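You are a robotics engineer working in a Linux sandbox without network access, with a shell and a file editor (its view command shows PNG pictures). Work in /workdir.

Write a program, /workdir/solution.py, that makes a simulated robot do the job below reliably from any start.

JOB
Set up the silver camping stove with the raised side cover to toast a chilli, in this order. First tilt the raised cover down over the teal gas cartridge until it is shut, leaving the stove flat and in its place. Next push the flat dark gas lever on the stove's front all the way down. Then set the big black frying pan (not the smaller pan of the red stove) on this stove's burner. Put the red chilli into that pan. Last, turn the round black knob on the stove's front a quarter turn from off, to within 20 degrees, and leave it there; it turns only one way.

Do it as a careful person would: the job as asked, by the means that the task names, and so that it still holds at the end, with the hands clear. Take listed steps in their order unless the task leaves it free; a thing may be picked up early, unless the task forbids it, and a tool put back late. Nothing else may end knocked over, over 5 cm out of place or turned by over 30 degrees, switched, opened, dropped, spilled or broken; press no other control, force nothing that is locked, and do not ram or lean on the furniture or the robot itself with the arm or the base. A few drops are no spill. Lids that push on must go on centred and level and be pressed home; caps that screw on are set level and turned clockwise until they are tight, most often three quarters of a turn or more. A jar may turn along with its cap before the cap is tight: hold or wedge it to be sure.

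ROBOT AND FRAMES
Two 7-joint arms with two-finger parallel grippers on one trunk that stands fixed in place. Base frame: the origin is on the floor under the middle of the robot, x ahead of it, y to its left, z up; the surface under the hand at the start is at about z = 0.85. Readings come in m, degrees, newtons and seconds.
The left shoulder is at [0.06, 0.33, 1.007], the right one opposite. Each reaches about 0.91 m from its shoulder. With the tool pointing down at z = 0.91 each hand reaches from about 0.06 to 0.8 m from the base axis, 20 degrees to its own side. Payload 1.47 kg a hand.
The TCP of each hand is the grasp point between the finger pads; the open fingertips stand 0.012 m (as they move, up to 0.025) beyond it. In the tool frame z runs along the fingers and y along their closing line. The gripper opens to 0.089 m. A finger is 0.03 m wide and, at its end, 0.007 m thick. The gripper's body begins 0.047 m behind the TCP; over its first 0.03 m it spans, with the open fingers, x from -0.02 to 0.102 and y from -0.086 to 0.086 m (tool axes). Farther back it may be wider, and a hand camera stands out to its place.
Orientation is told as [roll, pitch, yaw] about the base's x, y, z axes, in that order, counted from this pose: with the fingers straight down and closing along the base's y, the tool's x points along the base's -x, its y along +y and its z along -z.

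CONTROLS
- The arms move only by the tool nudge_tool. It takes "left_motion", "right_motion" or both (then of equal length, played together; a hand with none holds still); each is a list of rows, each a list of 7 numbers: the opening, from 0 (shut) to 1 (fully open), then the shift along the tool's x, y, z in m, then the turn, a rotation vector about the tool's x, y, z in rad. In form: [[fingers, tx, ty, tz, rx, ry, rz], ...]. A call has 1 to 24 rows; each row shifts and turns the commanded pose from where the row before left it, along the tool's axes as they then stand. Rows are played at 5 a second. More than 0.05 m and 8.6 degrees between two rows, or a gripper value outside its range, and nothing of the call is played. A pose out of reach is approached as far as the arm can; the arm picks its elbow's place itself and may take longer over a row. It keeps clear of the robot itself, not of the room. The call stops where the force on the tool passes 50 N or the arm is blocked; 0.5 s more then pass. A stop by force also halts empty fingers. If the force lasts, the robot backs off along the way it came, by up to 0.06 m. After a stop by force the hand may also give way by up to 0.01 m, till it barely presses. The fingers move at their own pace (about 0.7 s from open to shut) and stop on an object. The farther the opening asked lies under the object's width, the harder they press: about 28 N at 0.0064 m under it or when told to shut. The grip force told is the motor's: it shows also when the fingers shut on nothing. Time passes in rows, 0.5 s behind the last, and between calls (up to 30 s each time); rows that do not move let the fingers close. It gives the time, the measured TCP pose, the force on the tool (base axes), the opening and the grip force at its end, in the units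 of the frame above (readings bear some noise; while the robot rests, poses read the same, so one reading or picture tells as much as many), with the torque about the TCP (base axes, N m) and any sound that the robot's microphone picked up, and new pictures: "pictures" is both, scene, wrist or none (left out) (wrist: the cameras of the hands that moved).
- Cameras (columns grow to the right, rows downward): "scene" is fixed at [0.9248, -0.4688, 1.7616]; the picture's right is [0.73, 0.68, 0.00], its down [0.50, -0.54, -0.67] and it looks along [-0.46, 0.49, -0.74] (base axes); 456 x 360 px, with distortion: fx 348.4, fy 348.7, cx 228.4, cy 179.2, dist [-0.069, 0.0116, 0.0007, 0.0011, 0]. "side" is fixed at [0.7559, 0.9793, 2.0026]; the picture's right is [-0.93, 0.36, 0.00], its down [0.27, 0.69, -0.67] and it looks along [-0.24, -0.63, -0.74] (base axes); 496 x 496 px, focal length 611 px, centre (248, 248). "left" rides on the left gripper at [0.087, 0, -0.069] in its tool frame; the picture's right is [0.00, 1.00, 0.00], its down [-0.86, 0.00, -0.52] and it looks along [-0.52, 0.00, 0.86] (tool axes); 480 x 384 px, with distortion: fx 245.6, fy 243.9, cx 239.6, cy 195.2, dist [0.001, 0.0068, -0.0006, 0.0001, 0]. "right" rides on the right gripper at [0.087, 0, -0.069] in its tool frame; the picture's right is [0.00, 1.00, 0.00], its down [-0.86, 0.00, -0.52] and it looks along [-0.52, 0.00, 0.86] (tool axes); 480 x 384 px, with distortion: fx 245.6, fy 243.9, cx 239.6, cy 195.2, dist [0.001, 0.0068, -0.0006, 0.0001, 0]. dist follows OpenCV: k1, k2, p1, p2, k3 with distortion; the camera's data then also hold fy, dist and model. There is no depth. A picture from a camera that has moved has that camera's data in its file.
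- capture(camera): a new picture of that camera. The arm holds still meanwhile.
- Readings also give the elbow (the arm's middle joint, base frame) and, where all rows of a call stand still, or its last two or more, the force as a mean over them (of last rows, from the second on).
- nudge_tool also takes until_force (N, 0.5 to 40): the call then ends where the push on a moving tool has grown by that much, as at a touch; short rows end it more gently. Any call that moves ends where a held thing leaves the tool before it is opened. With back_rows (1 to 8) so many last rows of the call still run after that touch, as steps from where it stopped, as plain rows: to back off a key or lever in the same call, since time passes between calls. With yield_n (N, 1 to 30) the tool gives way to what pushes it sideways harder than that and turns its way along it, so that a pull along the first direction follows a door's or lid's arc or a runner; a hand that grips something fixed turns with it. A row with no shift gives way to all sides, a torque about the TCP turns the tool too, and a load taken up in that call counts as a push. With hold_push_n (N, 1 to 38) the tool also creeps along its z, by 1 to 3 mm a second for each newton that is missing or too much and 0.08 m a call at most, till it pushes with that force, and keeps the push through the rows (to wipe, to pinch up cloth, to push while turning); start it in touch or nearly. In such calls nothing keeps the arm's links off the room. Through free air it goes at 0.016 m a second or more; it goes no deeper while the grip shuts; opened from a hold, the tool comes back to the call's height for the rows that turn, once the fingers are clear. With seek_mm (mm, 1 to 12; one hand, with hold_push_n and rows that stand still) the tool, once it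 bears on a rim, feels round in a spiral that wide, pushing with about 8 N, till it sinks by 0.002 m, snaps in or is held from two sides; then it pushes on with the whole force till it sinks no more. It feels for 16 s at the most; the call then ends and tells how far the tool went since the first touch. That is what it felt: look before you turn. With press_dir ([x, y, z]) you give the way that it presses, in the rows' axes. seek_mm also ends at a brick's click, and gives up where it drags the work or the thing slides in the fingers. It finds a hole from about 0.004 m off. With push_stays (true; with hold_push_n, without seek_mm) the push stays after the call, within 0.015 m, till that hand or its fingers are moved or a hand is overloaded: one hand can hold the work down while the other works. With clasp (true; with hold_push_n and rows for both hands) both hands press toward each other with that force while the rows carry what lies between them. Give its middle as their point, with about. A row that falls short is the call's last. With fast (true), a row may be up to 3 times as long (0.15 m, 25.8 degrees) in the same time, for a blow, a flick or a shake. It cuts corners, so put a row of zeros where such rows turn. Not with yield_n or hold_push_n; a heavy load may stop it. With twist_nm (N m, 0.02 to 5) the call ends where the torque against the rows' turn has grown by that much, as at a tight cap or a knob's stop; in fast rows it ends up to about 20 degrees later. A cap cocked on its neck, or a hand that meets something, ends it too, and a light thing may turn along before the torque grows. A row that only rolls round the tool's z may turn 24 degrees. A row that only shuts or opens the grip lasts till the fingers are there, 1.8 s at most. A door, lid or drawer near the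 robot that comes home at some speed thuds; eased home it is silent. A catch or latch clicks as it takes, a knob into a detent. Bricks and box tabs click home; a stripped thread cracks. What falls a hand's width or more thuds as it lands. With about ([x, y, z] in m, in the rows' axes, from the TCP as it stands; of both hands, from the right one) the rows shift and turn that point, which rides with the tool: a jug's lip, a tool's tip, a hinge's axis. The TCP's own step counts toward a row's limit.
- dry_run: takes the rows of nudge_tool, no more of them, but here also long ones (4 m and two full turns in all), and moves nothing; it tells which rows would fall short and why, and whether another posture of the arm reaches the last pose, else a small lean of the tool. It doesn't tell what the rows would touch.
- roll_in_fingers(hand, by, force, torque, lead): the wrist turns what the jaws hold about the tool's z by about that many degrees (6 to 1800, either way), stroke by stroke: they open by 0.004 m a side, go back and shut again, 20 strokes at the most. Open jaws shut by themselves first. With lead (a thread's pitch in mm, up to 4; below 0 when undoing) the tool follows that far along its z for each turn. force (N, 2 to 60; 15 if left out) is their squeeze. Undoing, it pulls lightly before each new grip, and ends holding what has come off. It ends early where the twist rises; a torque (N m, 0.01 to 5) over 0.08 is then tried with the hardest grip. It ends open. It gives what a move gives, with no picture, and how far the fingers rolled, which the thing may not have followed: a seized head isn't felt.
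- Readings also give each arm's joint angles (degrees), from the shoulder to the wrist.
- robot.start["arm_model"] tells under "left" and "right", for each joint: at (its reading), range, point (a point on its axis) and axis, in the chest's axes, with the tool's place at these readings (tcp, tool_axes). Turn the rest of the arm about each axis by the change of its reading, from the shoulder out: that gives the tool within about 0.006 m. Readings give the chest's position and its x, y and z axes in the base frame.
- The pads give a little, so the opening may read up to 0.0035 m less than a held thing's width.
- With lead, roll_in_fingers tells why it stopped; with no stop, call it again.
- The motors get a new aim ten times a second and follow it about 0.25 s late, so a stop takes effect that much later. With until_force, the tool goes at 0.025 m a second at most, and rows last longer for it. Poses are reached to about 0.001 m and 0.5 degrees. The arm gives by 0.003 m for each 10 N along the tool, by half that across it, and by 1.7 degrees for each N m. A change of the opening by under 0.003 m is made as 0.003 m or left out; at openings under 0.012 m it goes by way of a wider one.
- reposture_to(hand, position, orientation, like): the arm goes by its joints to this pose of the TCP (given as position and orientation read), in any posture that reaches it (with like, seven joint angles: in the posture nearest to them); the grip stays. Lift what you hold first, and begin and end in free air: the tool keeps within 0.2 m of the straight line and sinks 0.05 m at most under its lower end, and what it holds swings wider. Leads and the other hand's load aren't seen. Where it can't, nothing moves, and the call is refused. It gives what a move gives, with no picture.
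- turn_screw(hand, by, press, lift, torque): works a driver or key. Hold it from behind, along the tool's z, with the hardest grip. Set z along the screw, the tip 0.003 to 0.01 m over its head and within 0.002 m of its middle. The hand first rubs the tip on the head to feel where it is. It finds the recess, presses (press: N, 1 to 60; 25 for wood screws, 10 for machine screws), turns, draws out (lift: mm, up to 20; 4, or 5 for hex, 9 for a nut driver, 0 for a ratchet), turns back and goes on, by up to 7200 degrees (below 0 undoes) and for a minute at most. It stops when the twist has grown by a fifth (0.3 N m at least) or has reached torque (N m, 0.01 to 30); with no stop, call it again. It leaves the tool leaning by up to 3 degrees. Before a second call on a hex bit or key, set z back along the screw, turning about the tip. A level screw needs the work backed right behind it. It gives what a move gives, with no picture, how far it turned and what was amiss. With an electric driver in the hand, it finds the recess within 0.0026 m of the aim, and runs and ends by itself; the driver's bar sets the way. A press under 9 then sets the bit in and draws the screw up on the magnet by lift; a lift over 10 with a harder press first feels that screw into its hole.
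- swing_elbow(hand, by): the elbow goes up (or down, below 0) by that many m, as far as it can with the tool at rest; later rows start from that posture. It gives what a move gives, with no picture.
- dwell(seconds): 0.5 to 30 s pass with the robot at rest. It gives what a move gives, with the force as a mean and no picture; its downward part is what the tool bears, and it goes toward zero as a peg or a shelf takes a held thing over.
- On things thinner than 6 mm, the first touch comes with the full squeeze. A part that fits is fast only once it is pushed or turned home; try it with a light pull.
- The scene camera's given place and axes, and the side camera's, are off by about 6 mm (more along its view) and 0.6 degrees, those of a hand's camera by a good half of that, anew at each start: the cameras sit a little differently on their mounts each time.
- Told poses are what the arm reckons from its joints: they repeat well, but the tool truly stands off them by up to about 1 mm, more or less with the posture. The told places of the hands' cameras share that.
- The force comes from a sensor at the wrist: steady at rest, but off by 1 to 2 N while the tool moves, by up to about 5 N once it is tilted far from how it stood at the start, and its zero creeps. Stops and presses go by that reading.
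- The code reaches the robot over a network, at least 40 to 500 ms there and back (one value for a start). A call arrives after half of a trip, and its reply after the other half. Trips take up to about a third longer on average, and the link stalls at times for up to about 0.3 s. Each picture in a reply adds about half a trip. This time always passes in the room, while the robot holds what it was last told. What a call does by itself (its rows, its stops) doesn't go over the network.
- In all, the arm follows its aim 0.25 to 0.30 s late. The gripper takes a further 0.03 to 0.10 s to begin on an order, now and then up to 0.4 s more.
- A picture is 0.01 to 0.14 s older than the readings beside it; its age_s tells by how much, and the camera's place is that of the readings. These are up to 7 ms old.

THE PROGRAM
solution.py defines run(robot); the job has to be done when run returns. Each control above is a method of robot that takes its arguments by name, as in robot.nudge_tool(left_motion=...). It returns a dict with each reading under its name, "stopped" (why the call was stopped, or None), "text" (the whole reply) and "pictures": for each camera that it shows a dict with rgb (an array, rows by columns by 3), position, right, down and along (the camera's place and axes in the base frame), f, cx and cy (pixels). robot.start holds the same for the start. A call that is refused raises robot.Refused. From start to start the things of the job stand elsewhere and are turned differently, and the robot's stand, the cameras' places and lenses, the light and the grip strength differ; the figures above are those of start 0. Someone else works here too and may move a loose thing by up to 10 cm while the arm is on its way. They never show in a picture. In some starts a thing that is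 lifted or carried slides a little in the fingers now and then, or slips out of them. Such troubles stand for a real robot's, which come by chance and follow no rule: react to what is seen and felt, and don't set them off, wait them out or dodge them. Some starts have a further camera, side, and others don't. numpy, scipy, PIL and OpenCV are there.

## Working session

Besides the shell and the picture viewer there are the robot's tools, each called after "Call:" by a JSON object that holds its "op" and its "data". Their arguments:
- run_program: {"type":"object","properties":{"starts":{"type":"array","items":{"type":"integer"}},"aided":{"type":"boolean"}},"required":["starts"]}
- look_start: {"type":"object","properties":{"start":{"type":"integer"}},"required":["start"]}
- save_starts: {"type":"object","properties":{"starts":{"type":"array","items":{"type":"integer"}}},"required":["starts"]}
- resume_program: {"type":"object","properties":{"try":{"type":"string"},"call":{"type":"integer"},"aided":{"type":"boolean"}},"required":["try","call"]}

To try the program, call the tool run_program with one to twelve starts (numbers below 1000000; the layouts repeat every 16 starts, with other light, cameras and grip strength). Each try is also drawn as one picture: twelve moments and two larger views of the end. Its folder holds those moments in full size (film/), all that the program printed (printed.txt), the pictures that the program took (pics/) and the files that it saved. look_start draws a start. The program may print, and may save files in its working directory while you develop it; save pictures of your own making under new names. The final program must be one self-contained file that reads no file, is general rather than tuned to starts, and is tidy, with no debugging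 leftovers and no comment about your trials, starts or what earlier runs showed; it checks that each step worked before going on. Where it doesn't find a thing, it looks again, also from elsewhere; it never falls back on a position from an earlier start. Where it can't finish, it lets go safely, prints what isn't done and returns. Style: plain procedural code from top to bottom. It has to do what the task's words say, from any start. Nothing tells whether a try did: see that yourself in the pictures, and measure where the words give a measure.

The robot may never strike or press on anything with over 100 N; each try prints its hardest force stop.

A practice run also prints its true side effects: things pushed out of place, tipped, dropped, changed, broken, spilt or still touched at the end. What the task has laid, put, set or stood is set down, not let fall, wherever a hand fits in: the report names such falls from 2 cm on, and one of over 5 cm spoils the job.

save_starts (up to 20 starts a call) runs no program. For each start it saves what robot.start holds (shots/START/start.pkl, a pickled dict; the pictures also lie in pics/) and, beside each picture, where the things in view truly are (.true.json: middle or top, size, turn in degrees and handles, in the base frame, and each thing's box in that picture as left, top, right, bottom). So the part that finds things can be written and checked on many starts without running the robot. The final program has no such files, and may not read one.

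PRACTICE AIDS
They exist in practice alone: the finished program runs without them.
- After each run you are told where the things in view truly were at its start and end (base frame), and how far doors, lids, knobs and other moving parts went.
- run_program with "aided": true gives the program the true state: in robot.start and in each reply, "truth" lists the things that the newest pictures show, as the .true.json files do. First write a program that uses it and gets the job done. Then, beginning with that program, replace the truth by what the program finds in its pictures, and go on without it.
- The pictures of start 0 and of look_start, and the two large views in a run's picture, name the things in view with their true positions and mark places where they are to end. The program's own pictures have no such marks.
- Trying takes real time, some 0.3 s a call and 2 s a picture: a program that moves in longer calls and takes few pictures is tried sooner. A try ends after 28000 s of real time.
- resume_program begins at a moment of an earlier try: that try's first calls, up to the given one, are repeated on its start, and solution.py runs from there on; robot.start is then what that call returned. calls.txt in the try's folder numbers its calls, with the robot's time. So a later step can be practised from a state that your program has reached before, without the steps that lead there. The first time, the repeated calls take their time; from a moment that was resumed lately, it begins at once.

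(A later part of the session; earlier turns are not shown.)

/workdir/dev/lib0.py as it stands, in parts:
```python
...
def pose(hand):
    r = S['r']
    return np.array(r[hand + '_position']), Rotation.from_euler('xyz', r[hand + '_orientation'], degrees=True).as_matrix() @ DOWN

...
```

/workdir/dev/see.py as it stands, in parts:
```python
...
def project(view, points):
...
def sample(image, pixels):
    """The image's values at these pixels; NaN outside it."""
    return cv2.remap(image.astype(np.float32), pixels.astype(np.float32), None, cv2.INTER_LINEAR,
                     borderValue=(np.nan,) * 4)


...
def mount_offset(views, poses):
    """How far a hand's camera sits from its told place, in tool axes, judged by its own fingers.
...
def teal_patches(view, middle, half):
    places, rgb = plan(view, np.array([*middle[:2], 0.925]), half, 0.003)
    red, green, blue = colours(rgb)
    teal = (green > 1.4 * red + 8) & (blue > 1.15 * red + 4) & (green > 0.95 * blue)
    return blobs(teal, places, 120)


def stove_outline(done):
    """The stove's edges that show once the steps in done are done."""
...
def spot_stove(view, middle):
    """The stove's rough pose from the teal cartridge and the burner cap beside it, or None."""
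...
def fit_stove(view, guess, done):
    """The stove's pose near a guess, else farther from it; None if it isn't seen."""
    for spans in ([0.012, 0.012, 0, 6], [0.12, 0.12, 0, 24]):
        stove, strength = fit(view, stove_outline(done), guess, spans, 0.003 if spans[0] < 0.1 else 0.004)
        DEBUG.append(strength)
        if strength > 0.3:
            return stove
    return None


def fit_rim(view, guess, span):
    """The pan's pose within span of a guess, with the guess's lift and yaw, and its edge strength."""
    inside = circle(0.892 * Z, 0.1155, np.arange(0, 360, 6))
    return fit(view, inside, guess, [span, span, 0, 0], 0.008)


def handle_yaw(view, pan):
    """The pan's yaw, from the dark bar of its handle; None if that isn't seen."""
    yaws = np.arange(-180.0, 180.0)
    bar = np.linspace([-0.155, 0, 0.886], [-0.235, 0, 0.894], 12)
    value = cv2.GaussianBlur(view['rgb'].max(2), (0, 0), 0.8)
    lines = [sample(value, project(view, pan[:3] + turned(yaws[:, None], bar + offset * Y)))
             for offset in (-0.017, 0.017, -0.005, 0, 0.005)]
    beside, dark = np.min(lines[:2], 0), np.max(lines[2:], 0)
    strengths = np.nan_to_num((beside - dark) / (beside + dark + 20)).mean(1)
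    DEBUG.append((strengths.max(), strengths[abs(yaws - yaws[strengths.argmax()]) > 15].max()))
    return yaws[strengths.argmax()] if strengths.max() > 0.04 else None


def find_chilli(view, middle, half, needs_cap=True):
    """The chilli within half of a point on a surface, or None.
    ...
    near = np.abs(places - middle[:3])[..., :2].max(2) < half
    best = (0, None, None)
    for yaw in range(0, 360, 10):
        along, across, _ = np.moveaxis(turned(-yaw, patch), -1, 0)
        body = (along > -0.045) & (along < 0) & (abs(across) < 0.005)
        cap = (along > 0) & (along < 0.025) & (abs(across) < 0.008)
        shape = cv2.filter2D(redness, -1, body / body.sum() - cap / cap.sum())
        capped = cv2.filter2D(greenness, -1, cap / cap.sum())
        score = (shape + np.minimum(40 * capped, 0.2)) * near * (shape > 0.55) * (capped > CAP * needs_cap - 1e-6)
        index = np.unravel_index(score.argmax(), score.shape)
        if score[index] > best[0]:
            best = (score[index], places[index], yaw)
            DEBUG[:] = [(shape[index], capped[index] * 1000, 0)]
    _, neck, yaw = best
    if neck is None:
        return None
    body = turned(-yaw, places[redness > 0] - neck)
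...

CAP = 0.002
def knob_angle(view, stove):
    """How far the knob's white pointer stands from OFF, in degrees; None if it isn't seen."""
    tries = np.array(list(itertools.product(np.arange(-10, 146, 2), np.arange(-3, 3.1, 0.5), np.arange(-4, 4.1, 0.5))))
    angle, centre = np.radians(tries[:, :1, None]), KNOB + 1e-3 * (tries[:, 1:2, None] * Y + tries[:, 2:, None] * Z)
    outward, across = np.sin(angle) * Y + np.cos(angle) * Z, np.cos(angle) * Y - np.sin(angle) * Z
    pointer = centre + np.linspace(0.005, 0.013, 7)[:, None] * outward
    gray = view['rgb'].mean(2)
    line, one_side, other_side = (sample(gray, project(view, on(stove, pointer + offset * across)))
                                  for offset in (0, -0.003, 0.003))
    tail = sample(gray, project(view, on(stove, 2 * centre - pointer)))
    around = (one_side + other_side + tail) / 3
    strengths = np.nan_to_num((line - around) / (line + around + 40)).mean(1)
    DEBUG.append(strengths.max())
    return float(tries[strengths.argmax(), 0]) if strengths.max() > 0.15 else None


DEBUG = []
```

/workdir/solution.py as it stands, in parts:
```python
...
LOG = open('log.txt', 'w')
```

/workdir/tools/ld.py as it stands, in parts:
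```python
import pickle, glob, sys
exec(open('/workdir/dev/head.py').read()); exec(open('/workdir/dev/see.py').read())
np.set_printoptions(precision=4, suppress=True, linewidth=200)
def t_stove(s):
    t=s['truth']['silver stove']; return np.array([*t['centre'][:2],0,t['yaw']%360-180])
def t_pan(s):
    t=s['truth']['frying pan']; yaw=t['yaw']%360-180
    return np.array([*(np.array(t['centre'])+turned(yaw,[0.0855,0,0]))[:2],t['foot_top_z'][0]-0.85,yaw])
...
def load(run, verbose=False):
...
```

View /workdir/view/a.png

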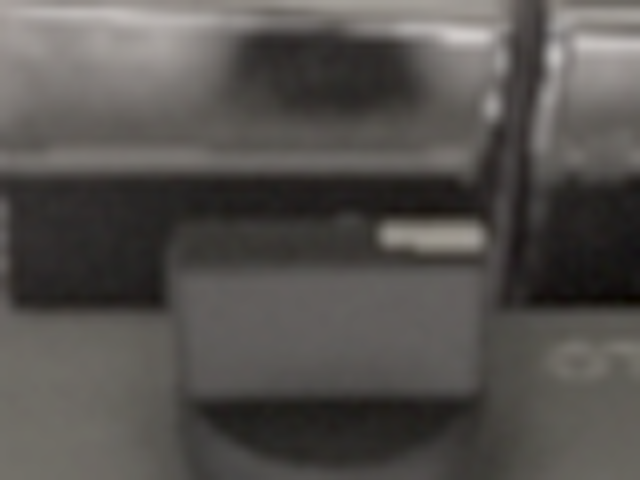

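```bash
cd /workdir && cat > dev/head.py <<'E'
"""Sets up the silver camping stove: cover, gas lever, frying pan, chilli, knob.

The right hand works the stove, the left hand carries the pan and the chilli, and everything
is found with the hand cameras. A thing's pose is [x, y, lift, yaw]: its place in the base
frame, how far above the counter it stands, and its turn in degrees.
"""
import itertools

import cv2
import numpy as np
from scipy.spatial.transform import Rotation

X, Y, Z = np.eye(3)
COUNTER = 0.85

# The robot.
DOWN = np.diag([-1.0, 1.0, -1.0])               # tool axes with the fingers straight down
TIP = 0.0245                                    # shut fingertips beyond the TCP
FULL_GAP = 0.0888
CAMERA = np.array([0.087, 0.0, -0.069])
SHOULDER = {'left': np.array([0.06, 0.33, 0.0]), 'right': np.array([0.06, -0.33, 0.0])}
HOME = {'left': ([0.42, 0.27, 1.22], 15, [10, 0, 0, 85, 0, 100, -155]),
        'right': ([0.36, -0.33, 1.2], -25, [30, 0, -30, 85, 0, 95, -155])}

# Camera places (x, y, z, yaw) from which the hands look over the counter.
STOVE_VIEWS = [(0.32, -0.15, 1.3, 0), (0.3, -0.33, 1.28, -20), (0.28, -0.02, 1.28, 10), (0.18, -0.2, 1.3, 0)]
PAN_VIEWS = [(0.38, 0.24, 1.3, 5), (0.33, 0.42, 1.28, 30), (0.42, 0.14, 1.25, 0), (0.22, 0.25, 1.3, 5)]
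CHILLI_VIEWS = [(0.5, 0.38, 1.2, 25), (0.5, 0.22, 1.2, 5), (0.33, 0.3, 1.25, 15), (0.42, 0.52, 1.2, 45),
                (0.58, 0.33, 1.12, 15), (0.36, 0.08, 1.22, -15)]

# The stove, in its own frame: x toward its back, y to its left, z above the floor.
BURNER = np.array([0.0, 0.035, 0.931])
HINGE = np.array([0.0, -0.166, 0.91])
COVER_TOP = 0.9425
LEVER = np.array([-0.158, -0.053, 0.901])
LEVER_TRAVEL = 0.022
KNOB = np.array([-0.16, -0.12, 0.885])

# The pan as it stands on the counter, with its handle along its own -x.
PAN_RADIUS = 0.12
PAN_RIM = 0.8935
PAN_FLOOR = 0.854
ON_BURNER = BURNER[2] - COUNTER

readings = {}
mount_error = {'left': np.zeros(3), 'right': np.zeros(3)}


# ---------------------------------------------------------------- geometry

def rot(axis, degrees):
    return Rotation.from_rotvec(np.radians(degrees) * np.asarray(axis, float)).as_matrix()


def heading(vector):
    return np.degrees(np.arctan2(vector[1], vector[0]))


def turned(yaw, points):
    """Points turned about z; a column of yaws gives one set of points for each."""
    cos, sin = np.cos(np.radians(yaw)), np.sin(np.radians(yaw))
    x, y, z = np.moveaxis(np.asarray(points, float), -1, 0)
    return np.stack(np.broadcast_arrays(cos * x - sin * y, sin * x + cos * y, z), -1)


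def on(thing, points):
    """Points of a thing's own frame in the base frame."""
    return thing[:3] + turned(thing[3], points)


def apart(first, second):
    return np.linalg.norm(first[:2] - second[:2])


def hand_axes(yaw, lean=0, toward=0):
    """Tool axes with the fingers down, leaning so that they point toward a heading."""
    return rot(turned(toward, Y), -lean) @ rot(Z, yaw) @ DOWN


def tips_at(point, axes):
    """The tool pose that has the shut fingertips at a point."""
    return point - TIP * axes[:, 2], axes


def drawn_back(pose, distance):
    return pose[0] - distance * pose[1][:, 2], pose[1]


def raised(pose, height):
    return pose[0] + height * Z, pose[1]


# ---------------------------------------------------------------- moving

def tool_pose(hand):
    turn = Rotation.from_euler('xyz', readings[hand + '_orientation'], degrees=True)
    return np.array(readings[hand + '_position']), turn.as_matrix() @ DOWN


def rows_through(hand, poses, opening, step, turn):
    position, axes = tool_pose(hand)
    rows = []
    for goal, goal_axes in poses:
        spin = Rotation.from_matrix(axes.T @ goal_axes).as_rotvec()
        count = int(max(np.linalg.norm(goal - position) / step, np.degrees(np.linalg.norm(spin)) / turn)) + 1
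        for _ in range(count):
            shift = axes.T @ (goal - position) / count
            rows.append([float(value) for value in (opening, *shift, *(spin / count))])
            axes = axes @ Rotation.from_rotvec(spin / count).as_matrix()
        position = goal
    return rows


def play(robot, hand, rows, **options):
    """Plays the rows; tells whether they ran to their end."""
    for first in range(0, len(rows), 24):
        readings.update(robot.nudge_tool(**{hand + '_motion': rows[first:first + 24]}, **options))
        if readings['stopped']:
            return False
    return True


def move(robot, hand, poses, opening, step=0.04, **options):
    """Moves the TCP through (position, axes) poses; tells whether it got to the last."""
    finished = play(robot, hand, rows_through(hand, poses, opening, step, 8), **options)
    return finished and np.linalg.norm(tool_pose(hand)[0] - poses[-1][0]) < 0.012


def set_fingers(robot, hand, *openings):
    play(robot, hand, [[float(opening), 0, 0, 0, 0, 0, 0] for opening in openings])


def draw_back(robot, hand, distance, opening):
    return move(robot, hand, [drawn_back(tool_pose(hand), distance)], opening, 0.015)


def in_reach(robot, hand, poses):
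    rows = rows_through(hand, poses, 1, 1.0, 90)
    return 'fall short' not in robot.dry_run(**{hand + '_motion': rows})['text']


def go_home(robot, hand):
    """Takes the empty hand up, then to its own side with the wrist unwound, and opens it."""
    position, yaw, posture = HOME[hand]
    tcp, axes = tool_pose(hand)
    if tcp[2] < 1.12:
        above = [min(0.55, apart(tcp, SHOULDER[hand])), 0, 1.13]
        opening = np.clip(readings[hand + '_finger_gap'] / FULL_GAP, 0, 1)
        move(robot, hand, [(SHOULDER[hand] + turned(heading(tcp - SHOULDER[hand]), above), axes)], opening)
    try:
        readings.update(robot.reposture_to(hand=hand, position=position, orientation=[0, 0, yaw], like=posture))
    except robot.Refused:
        print('The %s arm keeps its posture.' % hand)
    move(robot, hand, [(np.array(position), hand_axes(yaw))], 1)


def look(robot, hand):
    """A new picture from a hand's camera, with the camera's place corrected."""
    view = dict(robot.capture(camera=hand)['pictures'][hand])
    view['position'] = view['position'] + tool_pose(hand)[1] @ mount_error[hand]
    return view


def look_from(robot, hand, camera, yaw, pitch=0):
    """Brings the open hand's camera to a place and looks.

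    Pitch turns the view toward the robot; the hand leans outward instead where it must, to reach.
    """
    for lean in range(0, 31, 6):
        axes = hand_axes(yaw, lean - pitch, yaw)
        goal = [(camera - axes @ CAMERA, axes)]
        if in_reach(robot, hand, goal):
            break
    move(robot, hand, goal, 1)
    return look(robot, hand)


E
python3 - <<'E'
import re
s=open('/workdir/dev/see.py').read()
s=re.sub(r'\n *DEBUG[^\n]*','',s)
s=s.replace("CAP = 0.002\n","").replace("(capped > CAP * needs_cap - 1e-6)","((capped > 0.003) | (not needs_cap))")
s=s.replace("for offset in (-0.017, 0.017, -0.005, 0, 0.005)]","for offset in (-0.017, 0.017, -0.0065, 0.0065)]").replace("strengths.max() > 0.04","strengths.max() > 0.05")
s=s.replace('''    for spans in ([0.012, 0.012, 0, 6], [0.12, 0.12, 0, 24]):
        stove, strength = fit(view, stove_outline(done), guess, spans, 0.003 if spans[0] < 0.1 else 0.004)
        if strength > 0.3:''','''    for spans, step in (([0.012, 0.012, 0, 6], 0.003), ([0.12, 0.12, 0, 24], 0.004)):
        stove, strength = fit(view, stove_outline(done), guess, spans, step)
        if strength > 0.45:''')
a=s.index("    line, one_side, other_side"); b=s.index("    strengths = np.nan_to_num((line - around)")
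s=s[:a]+'''    lines = [sample(gray, project(view, on(stove, pointer + offset * across)))
             for offset in (-0.0007, 0.0007, -0.0022, 0.0022)]
    tail = sample(gray, project(view, on(stove, 2 * centre - pointer)))
    line, around = np.mean(lines[:2], 0), np.mean(lines[2:] + [tail], 0)
'''+s[b:]
s=s.rstrip()+'\n\n\n'
open('/workdir/dev/see.py','w').write(s)
E
cat > dev/steps.py <<'E'
# ---------------------------------------------------------------- finding

def calibrate(robot, hand, places):
    """Measures where the hand's camera truly sits, from pictures of its own fingers."""
    views, poses = [], []
    for *camera, yaw in places:
        views.append(look_from(robot, hand, np.array(camera), yaw))
        poses.append(tool_pose(hand))
        if len(views) > 1:
            offset, strength = mount_offset(views, poses)
            if strength > 0.65:
                mount_error[hand] = offset
                break
    go_home(robot, hand)


def search_stove(robot):
    for *camera, yaw in STOVE_VIEWS:
        view = look_from(robot, 'right', np.array(camera), yaw)
        stove = spot_stove(view, camera + turned(yaw, 0.25 * X))
        if stove is not None:
            return stove
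    return None


def check_stove(robot, stove, done):
    """Looks down on the stove's front and brings its pose up to date; gives the picture, or None."""
    camera = close = [-0.165, -0.055, 1.145]
    for _ in range(5):
        view = look_from(robot, 'right', on(stove, camera), stove[3], 4)
        seen = fit_stove(view, stove, done)
        if seen is None:
            camera = [-0.25, -0.055, 1.25] if camera == close else close
            continue
        settled = camera == close and apart(seen, stove) < 0.015
        stove[:], camera = seen, close
        if settled:
            return view
    return None


def search_pan(robot):
    """The pose of the big pan on the counter, measured from above its near rim; None if it isn't found."""
    for *camera, yaw in PAN_VIEWS:
        view = look_from(robot, 'left', np.array(camera), yaw, 5)
        pan, strength = fit_rim(view, [*(camera + turned(yaw, 0.2 * X))[:2], 0, 0], 0.28)
        if strength < 0.5:
            continue
        yaws = [handle_yaw(view, pan)]
        yaw = max(-10, heading(pan[:3] - SHOULDER['left']) + 15)
        view = look_from(robot, 'left', pan[:3] + turned(yaw, [-0.125, 0, PAN_RIM + 0.33]), yaw, 8)
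        pan, strength = fit_rim(view, pan, 0.12)
        yaws = [each for each in yaws + [handle_yaw(view, pan)] if each is not None]
        if strength > 0.6 and yaws and np.cos(np.radians(yaws[0] - yaws[-1])) > 0.98:
            return np.array([*pan[:3], yaws[-1]])
    return None


def look_at_burner(robot, stove, done):
    """A picture from above the burner's front, taken while the left hand is out of the way."""
    go_home(robot, 'left')
    check_stove(robot, stove, done)
    view = look_from(robot, 'right', on(stove, [-0.165, BURNER[1], 1.22]), stove[3], 4)
    go_home(robot, 'right')
    return view


def search_chilli(robot):
    for *camera, yaw in CHILLI_VIEWS:
        view = look_from(robot, 'left', np.array(camera), yaw)
        chilli = find_chilli(view, (camera + turned(yaw, 0.2 * X)) * [1, 1, 0], 0.28)
        if chilli is not None:
            return chilli
    return None


# ---------------------------------------------------------------- cover and lever

def shut_cover(robot, stove, done):
    """Pushes the cover over with the shut fingertips, along its arc, and feels that it lies flat."""
    for _ in range(3):
        if check_stove(robot, stove, done) is None:
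            return False
        axes = hand_axes(stove[3])
        arc = [tips_at(on(stove, HINGE + rot(X, angle) @ [0, 0.068, 0.029] - 0.007 * Y), axes)
               for angle in (100, 85, 70, 55, 40, 25, 12)]
        move(robot, 'right', [raised(arc[0], 0.07)], 0)
        move(robot, 'right', arc + [raised(arc[-1], -0.02)], 0, 0.02, until_force=6)
        flat = abs(tool_pose('right')[0][2] - TIP - COVER_TOP) < 0.005
        draw_back(robot, 'right', 0.08, 0)
        view = check_stove(robot, stove, done)
        if flat and view is not None and not teal_patches(view, on(stove, -0.12 * Y), 0.1):
            return True
    return False


def push_lever(robot, stove, done):
    """Presses the lever until it meets its stop, and checks that this is at the end of its travel."""
    for _ in range(3):
        if check_stove(robot, stove, done) is None:
            return False
        bottom = tips_at(on(stove, LEVER - LEVER_TRAVEL * Z), hand_axes(stove[3]))
        move(robot, 'right', [raised(bottom, 0.13), raised(bottom, 0.085)], 0)
        move(robot, 'right', [raised(bottom, -0.01)], 0, 0.004, until_force=10)
        down = readings['stopped'] and abs(tool_pose('right')[0][2] - bottom[0][2]) < 0.003
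        draw_back(robot, 'right', 0.12, 0)
        if down:
            go_home(robot, 'right')
            return True
    return False


# ---------------------------------------------------------------- pan and chilli

def holding():
    return readings['left_finger_gap'] > 0.0015 and readings['left_grip_force'] > 1.5


def carry(robot, way, way_back, opening, force, release):
    """Carries the held thing along a way and sets it down by touch toward the way's last pose.

    If the way can't be followed, the thing is set down where it came from.
    """
    for poses in (way, way_back):
        if move(robot, 'left', poses[:-1], opening, 0.025) or (poses is way_back and holding()):
            move(robot, 'left', poses[-1:], opening, 0.003, until_force=force)
            break
        if not holding():
            break
    set_fingers(robot, 'left', release, release, release)
    draw_back(robot, 'left', 0.08, release)


def rim_grasp(pan):
    """The tool pose that pinches the pan's sloping wall just left of the handle, where it hangs level."""
    axes = rot(Z, pan[3] + 60) @ rot(X, -30) @ DOWN
    return tips_at(on(pan, turned(150, [0.1035, 0, 0.866])), axes)


def move_pan(robot, pan, goal):
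    """One try at carrying the pan; it ends with the hand empty."""
    grasp = rim_grasp(pan)
    if not move(robot, 'left', [raised(drawn_back(grasp, 0.09), 0.08), drawn_back(grasp, 0.09)], 0.3):
        return
    for distance in (0.045, 0):
        arrived = move(robot, 'left', [drawn_back(grasp, distance)], 0.3, 0.01, until_force=8)
        if not arrived or fit_rim(look(robot, 'left'), pan, 0.008)[1] < 0.2:
            draw_back(robot, 'left', 0.09 - distance, 0.3)
            return
    set_fingers(robot, 'left', 0, 0, 0)
    lifted = raised(grasp, 0.125 - pan[2])
    if holding():
        move(robot, 'left', [lifted], 0, 0.012)

    # Once it hangs, the pan's middle swings a few millimetres round the fingers.
    tcp, axes = rim_grasp(goal)
    place = (tcp - turned(goal[3] + 60, 0.006 * X), axes)
    way = [raised(place, 0.125 - goal[2]), raised(place, -0.008)]
    if holding():
        carry(robot, way, [lifted, raised(grasp, -0.008)], 0, 9, 0.25)
    else:
        set_fingers(robot, 'left', 0.3, 0.3)
        draw_back(robot, 'left', 0.08, 0.3)


def set_pan(robot, stove, done):
    """Sets the pan on the burner, and sets it again if it is not seen there, centred."""
    pan = None
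    for _ in range(5):
        if pan is None:
            pan = search_pan(robot)
        if pan is None:
            return False
        move_pan(robot, pan, np.array([*on(stove, BURNER)[:2], ON_BURNER, stove[3]]))
        view = look_at_burner(robot, stove, done + ['pan'])
        burner = on(stove, BURNER)
        pan, strength = fit_rim(view, [*burner[:2], ON_BURNER, stove[3]], 0.1)
        if strength < 0.4:
            pan = None
        elif apart(pan, burner) < 0.015:
            return True
        else:
            yaw = handle_yaw(view, pan)
            pan[3] = stove[3] if yaw is None else yaw
    return False


def clear_of_stove(pose, stove):
    """Whether the half-open gripper at this pose stays off the stove and the pan on it."""
    corners = np.array([[0.016, 0.028, TIP], [-0.016, 0.028, TIP], [0.02, 0.075, -0.047], [-0.02, 0.075, -0.047],
                        [0.02, 0.055, -0.02], [-0.02, 0.055, -0.02], [0.102, 0.05, -0.047], [0.102, 0, -0.047],
                        [-0.045, 0.04, -0.08], [-0.045, 0, -0.08]])
    points = pose[0] + np.vstack([corners, corners * [1, -1, 1]]) @ pose[1].T
    x, y, z = turned(-stove[3], points - stove[:3]).T
    body = (abs(x) < 0.142) & (abs(y) < 0.172) & (z < 0.917)
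    pan = (np.hypot(x, y - BURNER[1]) < PAN_RADIUS + 0.008) & (z < PAN_RIM + ON_BURNER + 0.008)
    handle = (x > -0.31) & (x < 0) & (abs(y - BURNER[1]) < 0.04) & (z < 1.01)
    return not (body | pan | handle).any()


def chilli_grasp(robot, chilli, stove):
    """The most upright grasp across the chilli that is in reach and clear of the stove, or None.

    Gives the poses that lead to it, the grasp, and the hand's yaw from the arm's own heading.
    """
    shoulder = SHOULDER['left']
    outward = heading(chilli[:3] - shoulder)
    above = shoulder + turned(outward, [min(0.55, apart(chilli, shoulder)), 0, 1.08])
    tcp, axes = tool_pose('left')
    wound = (heading(-axes[:, 0]) - heading(tcp - shoulder) + 45) % 360 - 45

    # The wrist turns from -10 to 350 degrees; the camera should rather not face the things at the back.
    twist = (chilli[3] - outward + 10) % 180 - 10
    twists = (twist, twist + 180) if twist < 125 else (twist + 180, twist)
    for lean, toward, twist in itertools.product(range(0, 37, 3), (outward, stove[3] - 90), twists):
        grasp = tips_at(on(chilli, COUNTER * Z), hand_axes(outward + twist, lean, toward))
        hover = drawn_back(grasp, 0.075)
        line = [*np.linspace(above, hover[0], 6), *np.linspace(hover[0], grasp[0], 4)]
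        if not all(clear_of_stove((point, grasp[1]), stove) for point in line):
            continue
        way = [(above, hand_axes(outward + angle)) for angle in np.linspace(wound, twist, 4)[1:]] + [hover]
        farther = [(point + turned(outward, 0.012 * X), axes) for point, axes in (hover, grasp)]
        if in_reach(robot, 'left', way[:-1] + farther):
            return way, grasp, twist
    return None


def grip_gently(robot):
    """Narrows the fingers step by step until they press with a few newtons; gives that opening, or None.

    Each step goes by way of a wider opening, as the gripper makes no small changes.
    """
    gap = 0.021
    while gap > 0.007:
        opening = gap / FULL_GAP
        set_fingers(robot, 'left', opening + 0.05, opening, opening)
        if readings['left_grip_force'] > 4.5:
            return opening
        gap -= 0.0014 if readings['left_grip_force'] < 1.5 else 0.0007
    return None


def way_into_pan(robot, chilli, grasp, twist, stove):
    """The poses that take the held chilli over the pan's rim and down to the middle of its floor."""
    shoulder = SHOULDER['left']
    floor = on(stove, BURNER) + (PAN_FLOOR - COUNTER) * Z
    outward = heading(floor - shoulder)
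    swing = rot(Z, 20)
    held_lean = np.degrees(np.arccos(min(1.0, -grasp[1][2, 2])))
    for lean in np.arange(min(held_lean, 9), 20, 3):
        axes = hand_axes(outward + twist, lean, outward)
        to_stem = axes @ grasp[1].T @ turned(chilli[3], X)
        place = tips_at(floor + 0.02 * to_stem * [1, 1, 0], axes)
        over = raised(place, 0.06 + max(0, 0.085 * to_stem[2]))
        beside = (shoulder + swing @ (over[0] - shoulder), swing @ axes)
        if in_reach(robot, 'left', [beside, (over[0] + turned(outward, 0.01 * X), axes)]):
            break
    return [beside, over, raised(place, 0.02), raised(place, -0.004)]


def move_chilli(robot, chilli, stove):
    """One try at carrying the chilli into the pan; tells whether it left the counter."""
    choice = chilli_grasp(robot, chilli, stove)
    if choice is None:
        return False
    way, grasp, twist = choice
    if not move(robot, 'left', way, 0.4):
        return False

    # Two closer looks correct the aim, or show that the chilli has gone.
    for distance in (0.035, 0.015):
        seen = find_chilli(look(robot, 'left'), chilli, 0.03, needs_cap=False)
        if seen is None or apart(seen, chilli) > 0.02 or np.cos(np.radians(seen[3] - chilli[3])) < 0.93:
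            return False
        if distance > 0.02:
            chilli = seen
        else:
            across = turned(chilli[3], Y)
            chilli[:3] += across * (across @ (seen[:3] - chilli[:3]))
        grasp = tips_at(on(chilli, COUNTER * Z), grasp[1])
        if not move(robot, 'left', [drawn_back(grasp, distance)], 0.4, 0.01, until_force=5):
            draw_back(robot, 'left', 0.06, 0.4)
            return False

    move(robot, 'left', [raised(grasp, -0.005)], 0.4, 0.002, until_force=4)
    grasp = raised(tool_pose('left'), 0.002)
    move(robot, 'left', [grasp], 0.4)
    opening = grip_gently(robot)
    if opening is None:
        set_fingers(robot, 'left', 0.4, 0.4)
        draw_back(robot, 'left', 0.08, 0.4)
        return False
    lifted = drawn_back(grasp, 0.04)
    way = way_into_pan(robot, chilli, grasp, twist, stove)
    move(robot, 'left', [lifted], opening, 0.01)
    if readings['stopped'] and not holding():
        draw_back(robot, 'left', 0.04, opening)
    else:
        carry(robot, way, [way[0], lifted, raised(grasp, -0.004)], opening, 3.5, 0.4)
    return True


def put_chilli(robot, stove, done):
    """Lays the chilli in the pan; finds it again if it is moved or slips out of the fingers."""
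    for _ in range(7):
        chilli = search_chilli(robot)
        if chilli is not None and not move_chilli(robot, chilli, stove):
            go_home(robot, 'left')
            continue
        floor = np.array([*on(stove, BURNER)[:2], ON_BURNER + PAN_FLOOR - COUNTER])
        seen = find_chilli(look_at_burner(robot, stove, done), floor, PAN_RADIUS)
        if seen is not None and apart(on(seen, -0.02 * X), floor) < 0.08:
            return True
        if chilli is None:
            return False
    return False


# ---------------------------------------------------------------- knob

def turn_knob(robot, stove, done):
    """Tips the knob's blade over with the shut fingertips, then presses it level: a quarter turn."""
    for pushes_left in (3, 2, 1, 0):
        if check_stove(robot, stove, done) is None:
            return False
        angle = knob_angle(look_from(robot, 'right', on(stove, KNOB + [-0.11, 0, 0.14]), stove[3]), stove)
        if angle is not None and angle >= 80:
            return angle <= 110
        if not pushes_left:
            return angle is not None and angle >= 72
        above, beside, tipped, level = (
            tips_at(on(stove, KNOB + [-0.002, y, z]), hand_axes(stove[3]))
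            for y, z in ((-0.021, 0.05), (-0.021, 0.009), (0.003, 0.009), (0.003, 0.0)))
        move(robot, 'right', [above], 0, 0.01)
        if move(robot, 'right', [beside, tipped], 0, 0.004, until_force=8):
            move(robot, 'right', [level], 0, 0.001, until_force=7)
        draw_back(robot, 'right', 0.13, 0)
    return False


# ---------------------------------------------------------------- the job

def run(robot):
    steps = [('cover', shut_cover, 'shut the cover'),
             ('lever', push_lever, 'push the gas lever down'),
             ('pan', set_pan, 'set the pan on the burner'),
             ('chilli', put_chilli, 'put the chilli into the pan'),
             ('knob', turn_knob, 'turn the knob a quarter turn')]
    readings.update(robot.start)
    go_home(robot, 'left')
    go_home(robot, 'right')
    calibrate(robot, 'left', PAN_VIEWS)
    calibrate(robot, 'right', STOVE_VIEWS)

    stove = search_stove(robot)
    done = []
    for name, step, _ in steps:
        if stove is None or not step(robot, stove, done):
            break
        done.append(name)

    go_home(robot, 'left')
    go_home(robot, 'right')
    left_over = [words for name, _, words in steps if name not in done]
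    print('Not done: ' + '; '.join(left_over) + '.' if left_over else 'All five steps are done.')
E
cat > dev/tail.py <<'E'


# ---- development only
import pickle, sys
np.set_printoptions(precision=4, suppress=True)
TRUTH = {}; SHOTS = []; LOG = open('log.txt', 'w')
def caller(n=3):
    f = sys._getframe(2); names = []
    while f and len(names) < n and f.f_code.co_name != 'run':
        names.append(f.f_code.co_name); f = f.f_back
    return '/'.join(names[::-1])
def look(robot, hand):
    r = robot.capture(camera=hand); t = r.get('truth') or []
    TRUTH.update({x['name']: x for x in (t.get('things', t) if isinstance(t, dict) else t)})
    raw = dict(r['pictures'][hand]); view = dict(raw)
    view['position'] = view['position'] + tool_pose(hand)[1] @ mount_error[hand]
    SHOTS.append(1); tag = caller(2).replace('/look_from', '')
    print('  shot', len(SHOTS), tag, file=LOG, flush=True)
    pickle.dump(dict(tag=tag, cam=hand, pic=raw, truth=dict(TRUTH), pose=tool_pose(hand), gap=readings[hand + '_finger_gap'], mount=mount_error[hand]), open('shot%02d.pkl' % len(SHOTS), 'wb'))
    return view
_play = play
def play(robot, hand, rows, **options):
    ok = _play(robot, hand, rows, **options); r = readings
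    print(caller(3), r['t'], r[hand + '_position'], r[hand + '_orientation'], 'F', r[hand + '_force'], 'gap', r[hand + '_finger_gap'], r[hand + '_grip_force'], 'q7', r[hand + '_joint angles'][6], 'STOP ' + str(r['stopped'])[:70] if r['stopped'] else '', [l for l in r['text'].split('\n') if 'heard' in l] or '', file=LOG, flush=True)
    return ok
def logged(f):
    def g(*a, **k):
        r = f(*a, **k); print('  =', f.__name__, r, file=LOG, flush=True); return r
    return g
for _n in ('mount_offset', 'spot_stove', 'fit_stove', 'fit_rim', 'handle_yaw', 'find_chilli', 'knob_angle', 'grip_gently'):
    globals()[_n] = logged(globals()[_n])
_fit = fit
def fit(view, outline, guess, spans, step):
    r = _fit(view, outline, guess, spans, step)
    if sys._getframe(1).f_code.co_name in ('fit_stove', 'spot_stove'): print('  strength', round(float(r[1]), 2), file=LOG, flush=True)
    return r
E
cat > /tmp/s9.py <<'E'
exec(open('/workdir/tools/ld.py').read())
R=[load(r) for r in sorted(glob.glob('runs/013*'))]
rng=np.random.default_rng(0)
print('knob',[round(knob_angle(s['view'],t_stove(s)+[*rng.normal(0,.001,2),0,0])-s['truth']['silver stove knob']['now'],1) for S in R for s in S if s['tag'].startswith('knob')])
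def off(d): a=rng.uniform(0,360); return np.array([*turned(a,[d,0,0])[:2],0,rng.uniform(-15,15)])
for tag in('pan_near','pan_at'):
  for d in(0,.01,.02,.03,.06,.1):
    a=[fit_rim(s['view'],t_pan(s)+off(d)-[.002,0,0,0],.008)[1] for S in R for s in S if s['tag']==tag for _ in range(4)]; print(tag,d,np.percentile(a,[0,50,100]).round(2))
for tag,done in(('stove_open',[]),('stove_shut',[]),('stove_pan',['cover','lever','pan']),('stove_lever',['cover','lever','pan'])):
    a=[fit(s['view'],stove_outline(done),t_stove(s),[.012,.012,0,6],.003)[1] for S in R for s in S if s['tag']==tag]
    b=[fit(s['view'],stove_outline(done),t_stove(s)+off(rng.uniform(.04,.1)),[.012,.012,0,6],.003)[1] for S in R for s in S if s['tag']==tag for _ in range(6)]
    c=[apart(fit_stove(s['view'],t_stove(s)+off(.09),done),t_stove(s)) for S in R[:3] for s in S if s['tag']==tag]
    print(tag,min(a),max(b),np.round(c,4))
print([len(teal_patches(s['view'],on(t_stove(s),-.12*Y),.1)) for S in R for s in S if s['tag'] in('stove_open','stove_shut')])
E
time python3 /tmp/s9.py 2>&1 | grep -v -i warn; cat dev/head.py dev/see.py dev/steps.py dev/tail.py > solution.py; python3 -m pyflakes solution.py 2>&1 | head
```

```text
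knob [0.0, -0.7, 0.0, 0.3, -2.0, -12.9, 0.0, -0.2, 0.0, -1.3, 0.0, 2.0, 0.0, 2.1, 0.0, -3.0]
pan_near 0 [0.34 0.51 0.59]
pan_near 0.01 [0.34 0.51 0.59]
pan_near 0.02 [0.34 0.51 0.6 ]
pan_near 0.03 [0.14 0.49 0.6 ]
pan_near 0.06 [0.03 0.07 0.11]
pan_near 0.1 [0.02 0.04 0.13]
pan_at 0 [0.21 0.36 0.42]
pan_at 0.01 [0.2  0.36 0.41]
pan_at 0.02 [0.11 0.35 0.43]
pan_at 0.03 [0.04 0.31 0.43]
pan_at 0.06 [0.03 0.06 0.09]
pan_at 0.1 [0.01 0.04 0.08]
stove_open 0.56224155 0.24433471 [0.0013 0.0008 0.0007]
stove_shut 0.573016 0.28443965 [0.0011 0.0011 0.0004]
stove_pan 0.61373276 0.34212533 [0.0022 0.0007 0.0007]
stove_lever 0.6060441 0.31551754 [0.0021 0.0007 0.0006]
[2, 0, 2, 0, 2, 0, 2, 0, 2, 0, 2, 0, 2, 0, 2, 0]
python3.13: No module named pyflakes
real	0m43.300s
user	0m39.786s
sys	0m4.750s
```

```bash
cd /workdir && cat dev/head.py
```

```text
"""Sets up the silver camping stove: cover, gas lever, frying pan, chilli, knob.

The right hand works the stove, the left hand carries the pan and the chilli, and everything
is found with the hand cameras. A thing's pose is [x, y, lift, yaw]: its place in the base
frame, how far above the counter it stands, and its turn in degrees.
"""
import itertools

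import cv2
import numpy as np
from scipy.spatial.transform import Rotation

X, Y, Z = np.eye(3)
COUNTER = 0.85

# The robot.
DOWN = np.diag([-1.0, 1.0, -1.0])               # tool axes with the fingers straight down
TIP = 0.0245                                    # shut fingertips beyond the TCP
FULL_GAP = 0.0888
CAMERA = np.array([0.087, 0.0, -0.069])
SHOULDER = {'left': np.array([0.06, 0.33, 0.0]), 'right': np.array([0.06, -0.33, 0.0])}
HOME = {'left': ([0.42, 0.27, 1.22], 15, [10, 0, 0, 85, 0, 100, -155]),
        'right': ([0.36, -0.33, 1.2], -25, [30, 0, -30, 85, 0, 95, -155])}

# Camera places (x, y, z, yaw) from which the hands look over the counter.
STOVE_VIEWS = [(0.32, -0.15, 1.3, 0), (0.3, -0.33, 1.28, -20), (0.28, -0.02, 1.28, 10), (0.18, -0.2, 1.3, 0)]
PAN_VIEWS = [(0.38, 0.24, 1.3, 5), (0.33, 0.42, 1.28, 30), (0.42, 0.14, 1.25, 0), (0.22, 0.25, 1.3, 5)]
CHILLI_VIEWS = [(0.5, 0.38, 1.2, 25), (0.5, 0.22, 1.2, 5), (0.33, 0.3, 1.25, 15), (0.42, 0.52, 1.2, 45),
                (0.58, 0.33, 1.12, 15), (0.36, 0.08, 1.22, -15)]

# The stove, in its own frame: x toward its back, y to its left, z above the floor.
BURNER = np.array([0.0, 0.035, 0.931])
HINGE = np.array([0.0, -0.166, 0.91])
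COVER_TOP = 0.9425
LEVER = np.array([-0.158, -0.053, 0.901])
LEVER_TRAVEL = 0.022
KNOB = np.array([-0.16, -0.12, 0.885])

# The pan as it stands on the counter, with its handle along its own -x.
PAN_RADIUS = 0.12
PAN_RIM = 0.8935
PAN_FLOOR = 0.854
ON_BURNER = BURNER[2] - COUNTER

readings = {}
mount_error = {'left': np.zeros(3), 'right': np.zeros(3)}


# ---------------------------------------------------------------- geometry

def rot(axis, degrees):
    return Rotation.from_rotvec(np.radians(degrees) * np.asarray(axis, float)).as_matrix()


def heading(vector):
    return np.degrees(np.arctan2(vector[1], vector[0]))


def turned(yaw, points):
    """Points turned about z; a column of yaws gives one set of points for each."""
    cos, sin = np.cos(np.radians(yaw)), np.sin(np.radians(yaw))
    x, y, z = np.moveaxis(np.asarray(points, float), -1, 0)
    return np.stack(np.broadcast_arrays(cos * x - sin * y, sin * x + cos * y, z), -1)


def on(thing, points):
    """Points of a thing's own frame in the base frame."""
    return thing[:3] + turned(thing[3], points)


def apart(first, second):
    return np.linalg.norm(first[:2] - second[:2])


def hand_axes(yaw, lean=0, toward=0):
    """Tool axes with the fingers down, leaning so that they point toward a heading."""
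    return rot(turned(toward, Y), -lean) @ rot(Z, yaw) @ DOWN


def tips_at(point, axes):
    """The tool pose that has the shut fingertips at a point."""
    return point - TIP * axes[:, 2], axes


def drawn_back(pose, distance):
    return pose[0] - distance * pose[1][:, 2], pose[1]


def raised(pose, height):
    return pose[0] + height * Z, pose[1]


# ---------------------------------------------------------------- moving

def tool_pose(hand):
    turn = Rotation.from_euler('xyz', readings[hand + '_orientation'], degrees=True)
    return np.array(readings[hand + '_position']), turn.as_matrix() @ DOWN


def rows_through(hand, poses, opening, step, turn):
    position, axes = tool_pose(hand)
    rows = []
    for goal, goal_axes in poses:
        spin = Rotation.from_matrix(axes.T @ goal_axes).as_rotvec()
        count = int(max(np.linalg.norm(goal - position) / step, np.degrees(np.linalg.norm(spin)) / turn)) + 1
        for _ in range(count):
            shift = axes.T @ (goal - position) / count
            rows.append([float(value) for value in (opening, *shift, *(spin / count))])
            axes = axes @ Rotation.from_rotvec(spin / count).as_matrix()
        position = goal
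    return rows


def play(robot, hand, rows, **options):
    """Plays the rows; tells whether they ran to their end."""
    for first in range(0, len(rows), 24):
        readings.update(robot.nudge_tool(**{hand + '_motion': rows[first:first + 24]}, **options))
        if readings['stopped']:
            return False
    return True


def move(robot, hand, poses, opening, step=0.04, **options):
    """Moves the TCP through (position, axes) poses; tells whether it got to the last."""
    finished = play(robot, hand, rows_through(hand, poses, opening, step, 8), **options)
    return finished and np.linalg.norm(tool_pose(hand)[0] - poses[-1][0]) < 0.012


def set_fingers(robot, hand, *openings):
    play(robot, hand, [[float(opening), 0, 0, 0, 0, 0, 0] for opening in openings])


def draw_back(robot, hand, distance, opening):
    return move(robot, hand, [drawn_back(tool_pose(hand), distance)], opening, 0.015)


def in_reach(robot, hand, poses):
    rows = rows_through(hand, poses, 1, 1.0, 90)
    return 'fall short' not in robot.dry_run(**{hand + '_motion': rows})['text']


def go_home(robot, hand):
    """Takes the empty hand up, then to its own side with the wrist unwound, and opens it."""
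    position, yaw, posture = HOME[hand]
    tcp, axes = tool_pose(hand)
    if tcp[2] < 1.12:
        above = [min(0.55, apart(tcp, SHOULDER[hand])), 0, 1.13]
        opening = np.clip(readings[hand + '_finger_gap'] / FULL_GAP, 0, 1)
        move(robot, hand, [(SHOULDER[hand] + turned(heading(tcp - SHOULDER[hand]), above), axes)], opening)
    try:
        readings.update(robot.reposture_to(hand=hand, position=position, orientation=[0, 0, yaw], like=posture))
    except robot.Refused:
        print('The %s arm keeps its posture.' % hand)
    move(robot, hand, [(np.array(position), hand_axes(yaw))], 1)


def look(robot, hand):
    """A new picture from a hand's camera, with the camera's place corrected."""
    view = dict(robot.capture(camera=hand)['pictures'][hand])
    view['position'] = view['position'] + tool_pose(hand)[1] @ mount_error[hand]
    return view


def look_from(robot, hand, camera, yaw, pitch=0):
    """Brings the open hand's camera to a place and looks.

    Pitch turns the view toward the robot; the hand leans outward instead where it must, to reach.
    """
    for lean in range(0, 31, 6):
        axes = hand_axes(yaw, lean - pitch, yaw)
        goal = [(camera - axes @ CAMERA, axes)]
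        if in_reach(robot, hand, goal):
            break
    move(robot, hand, goal, 1)
    return look(robot, hand)
```

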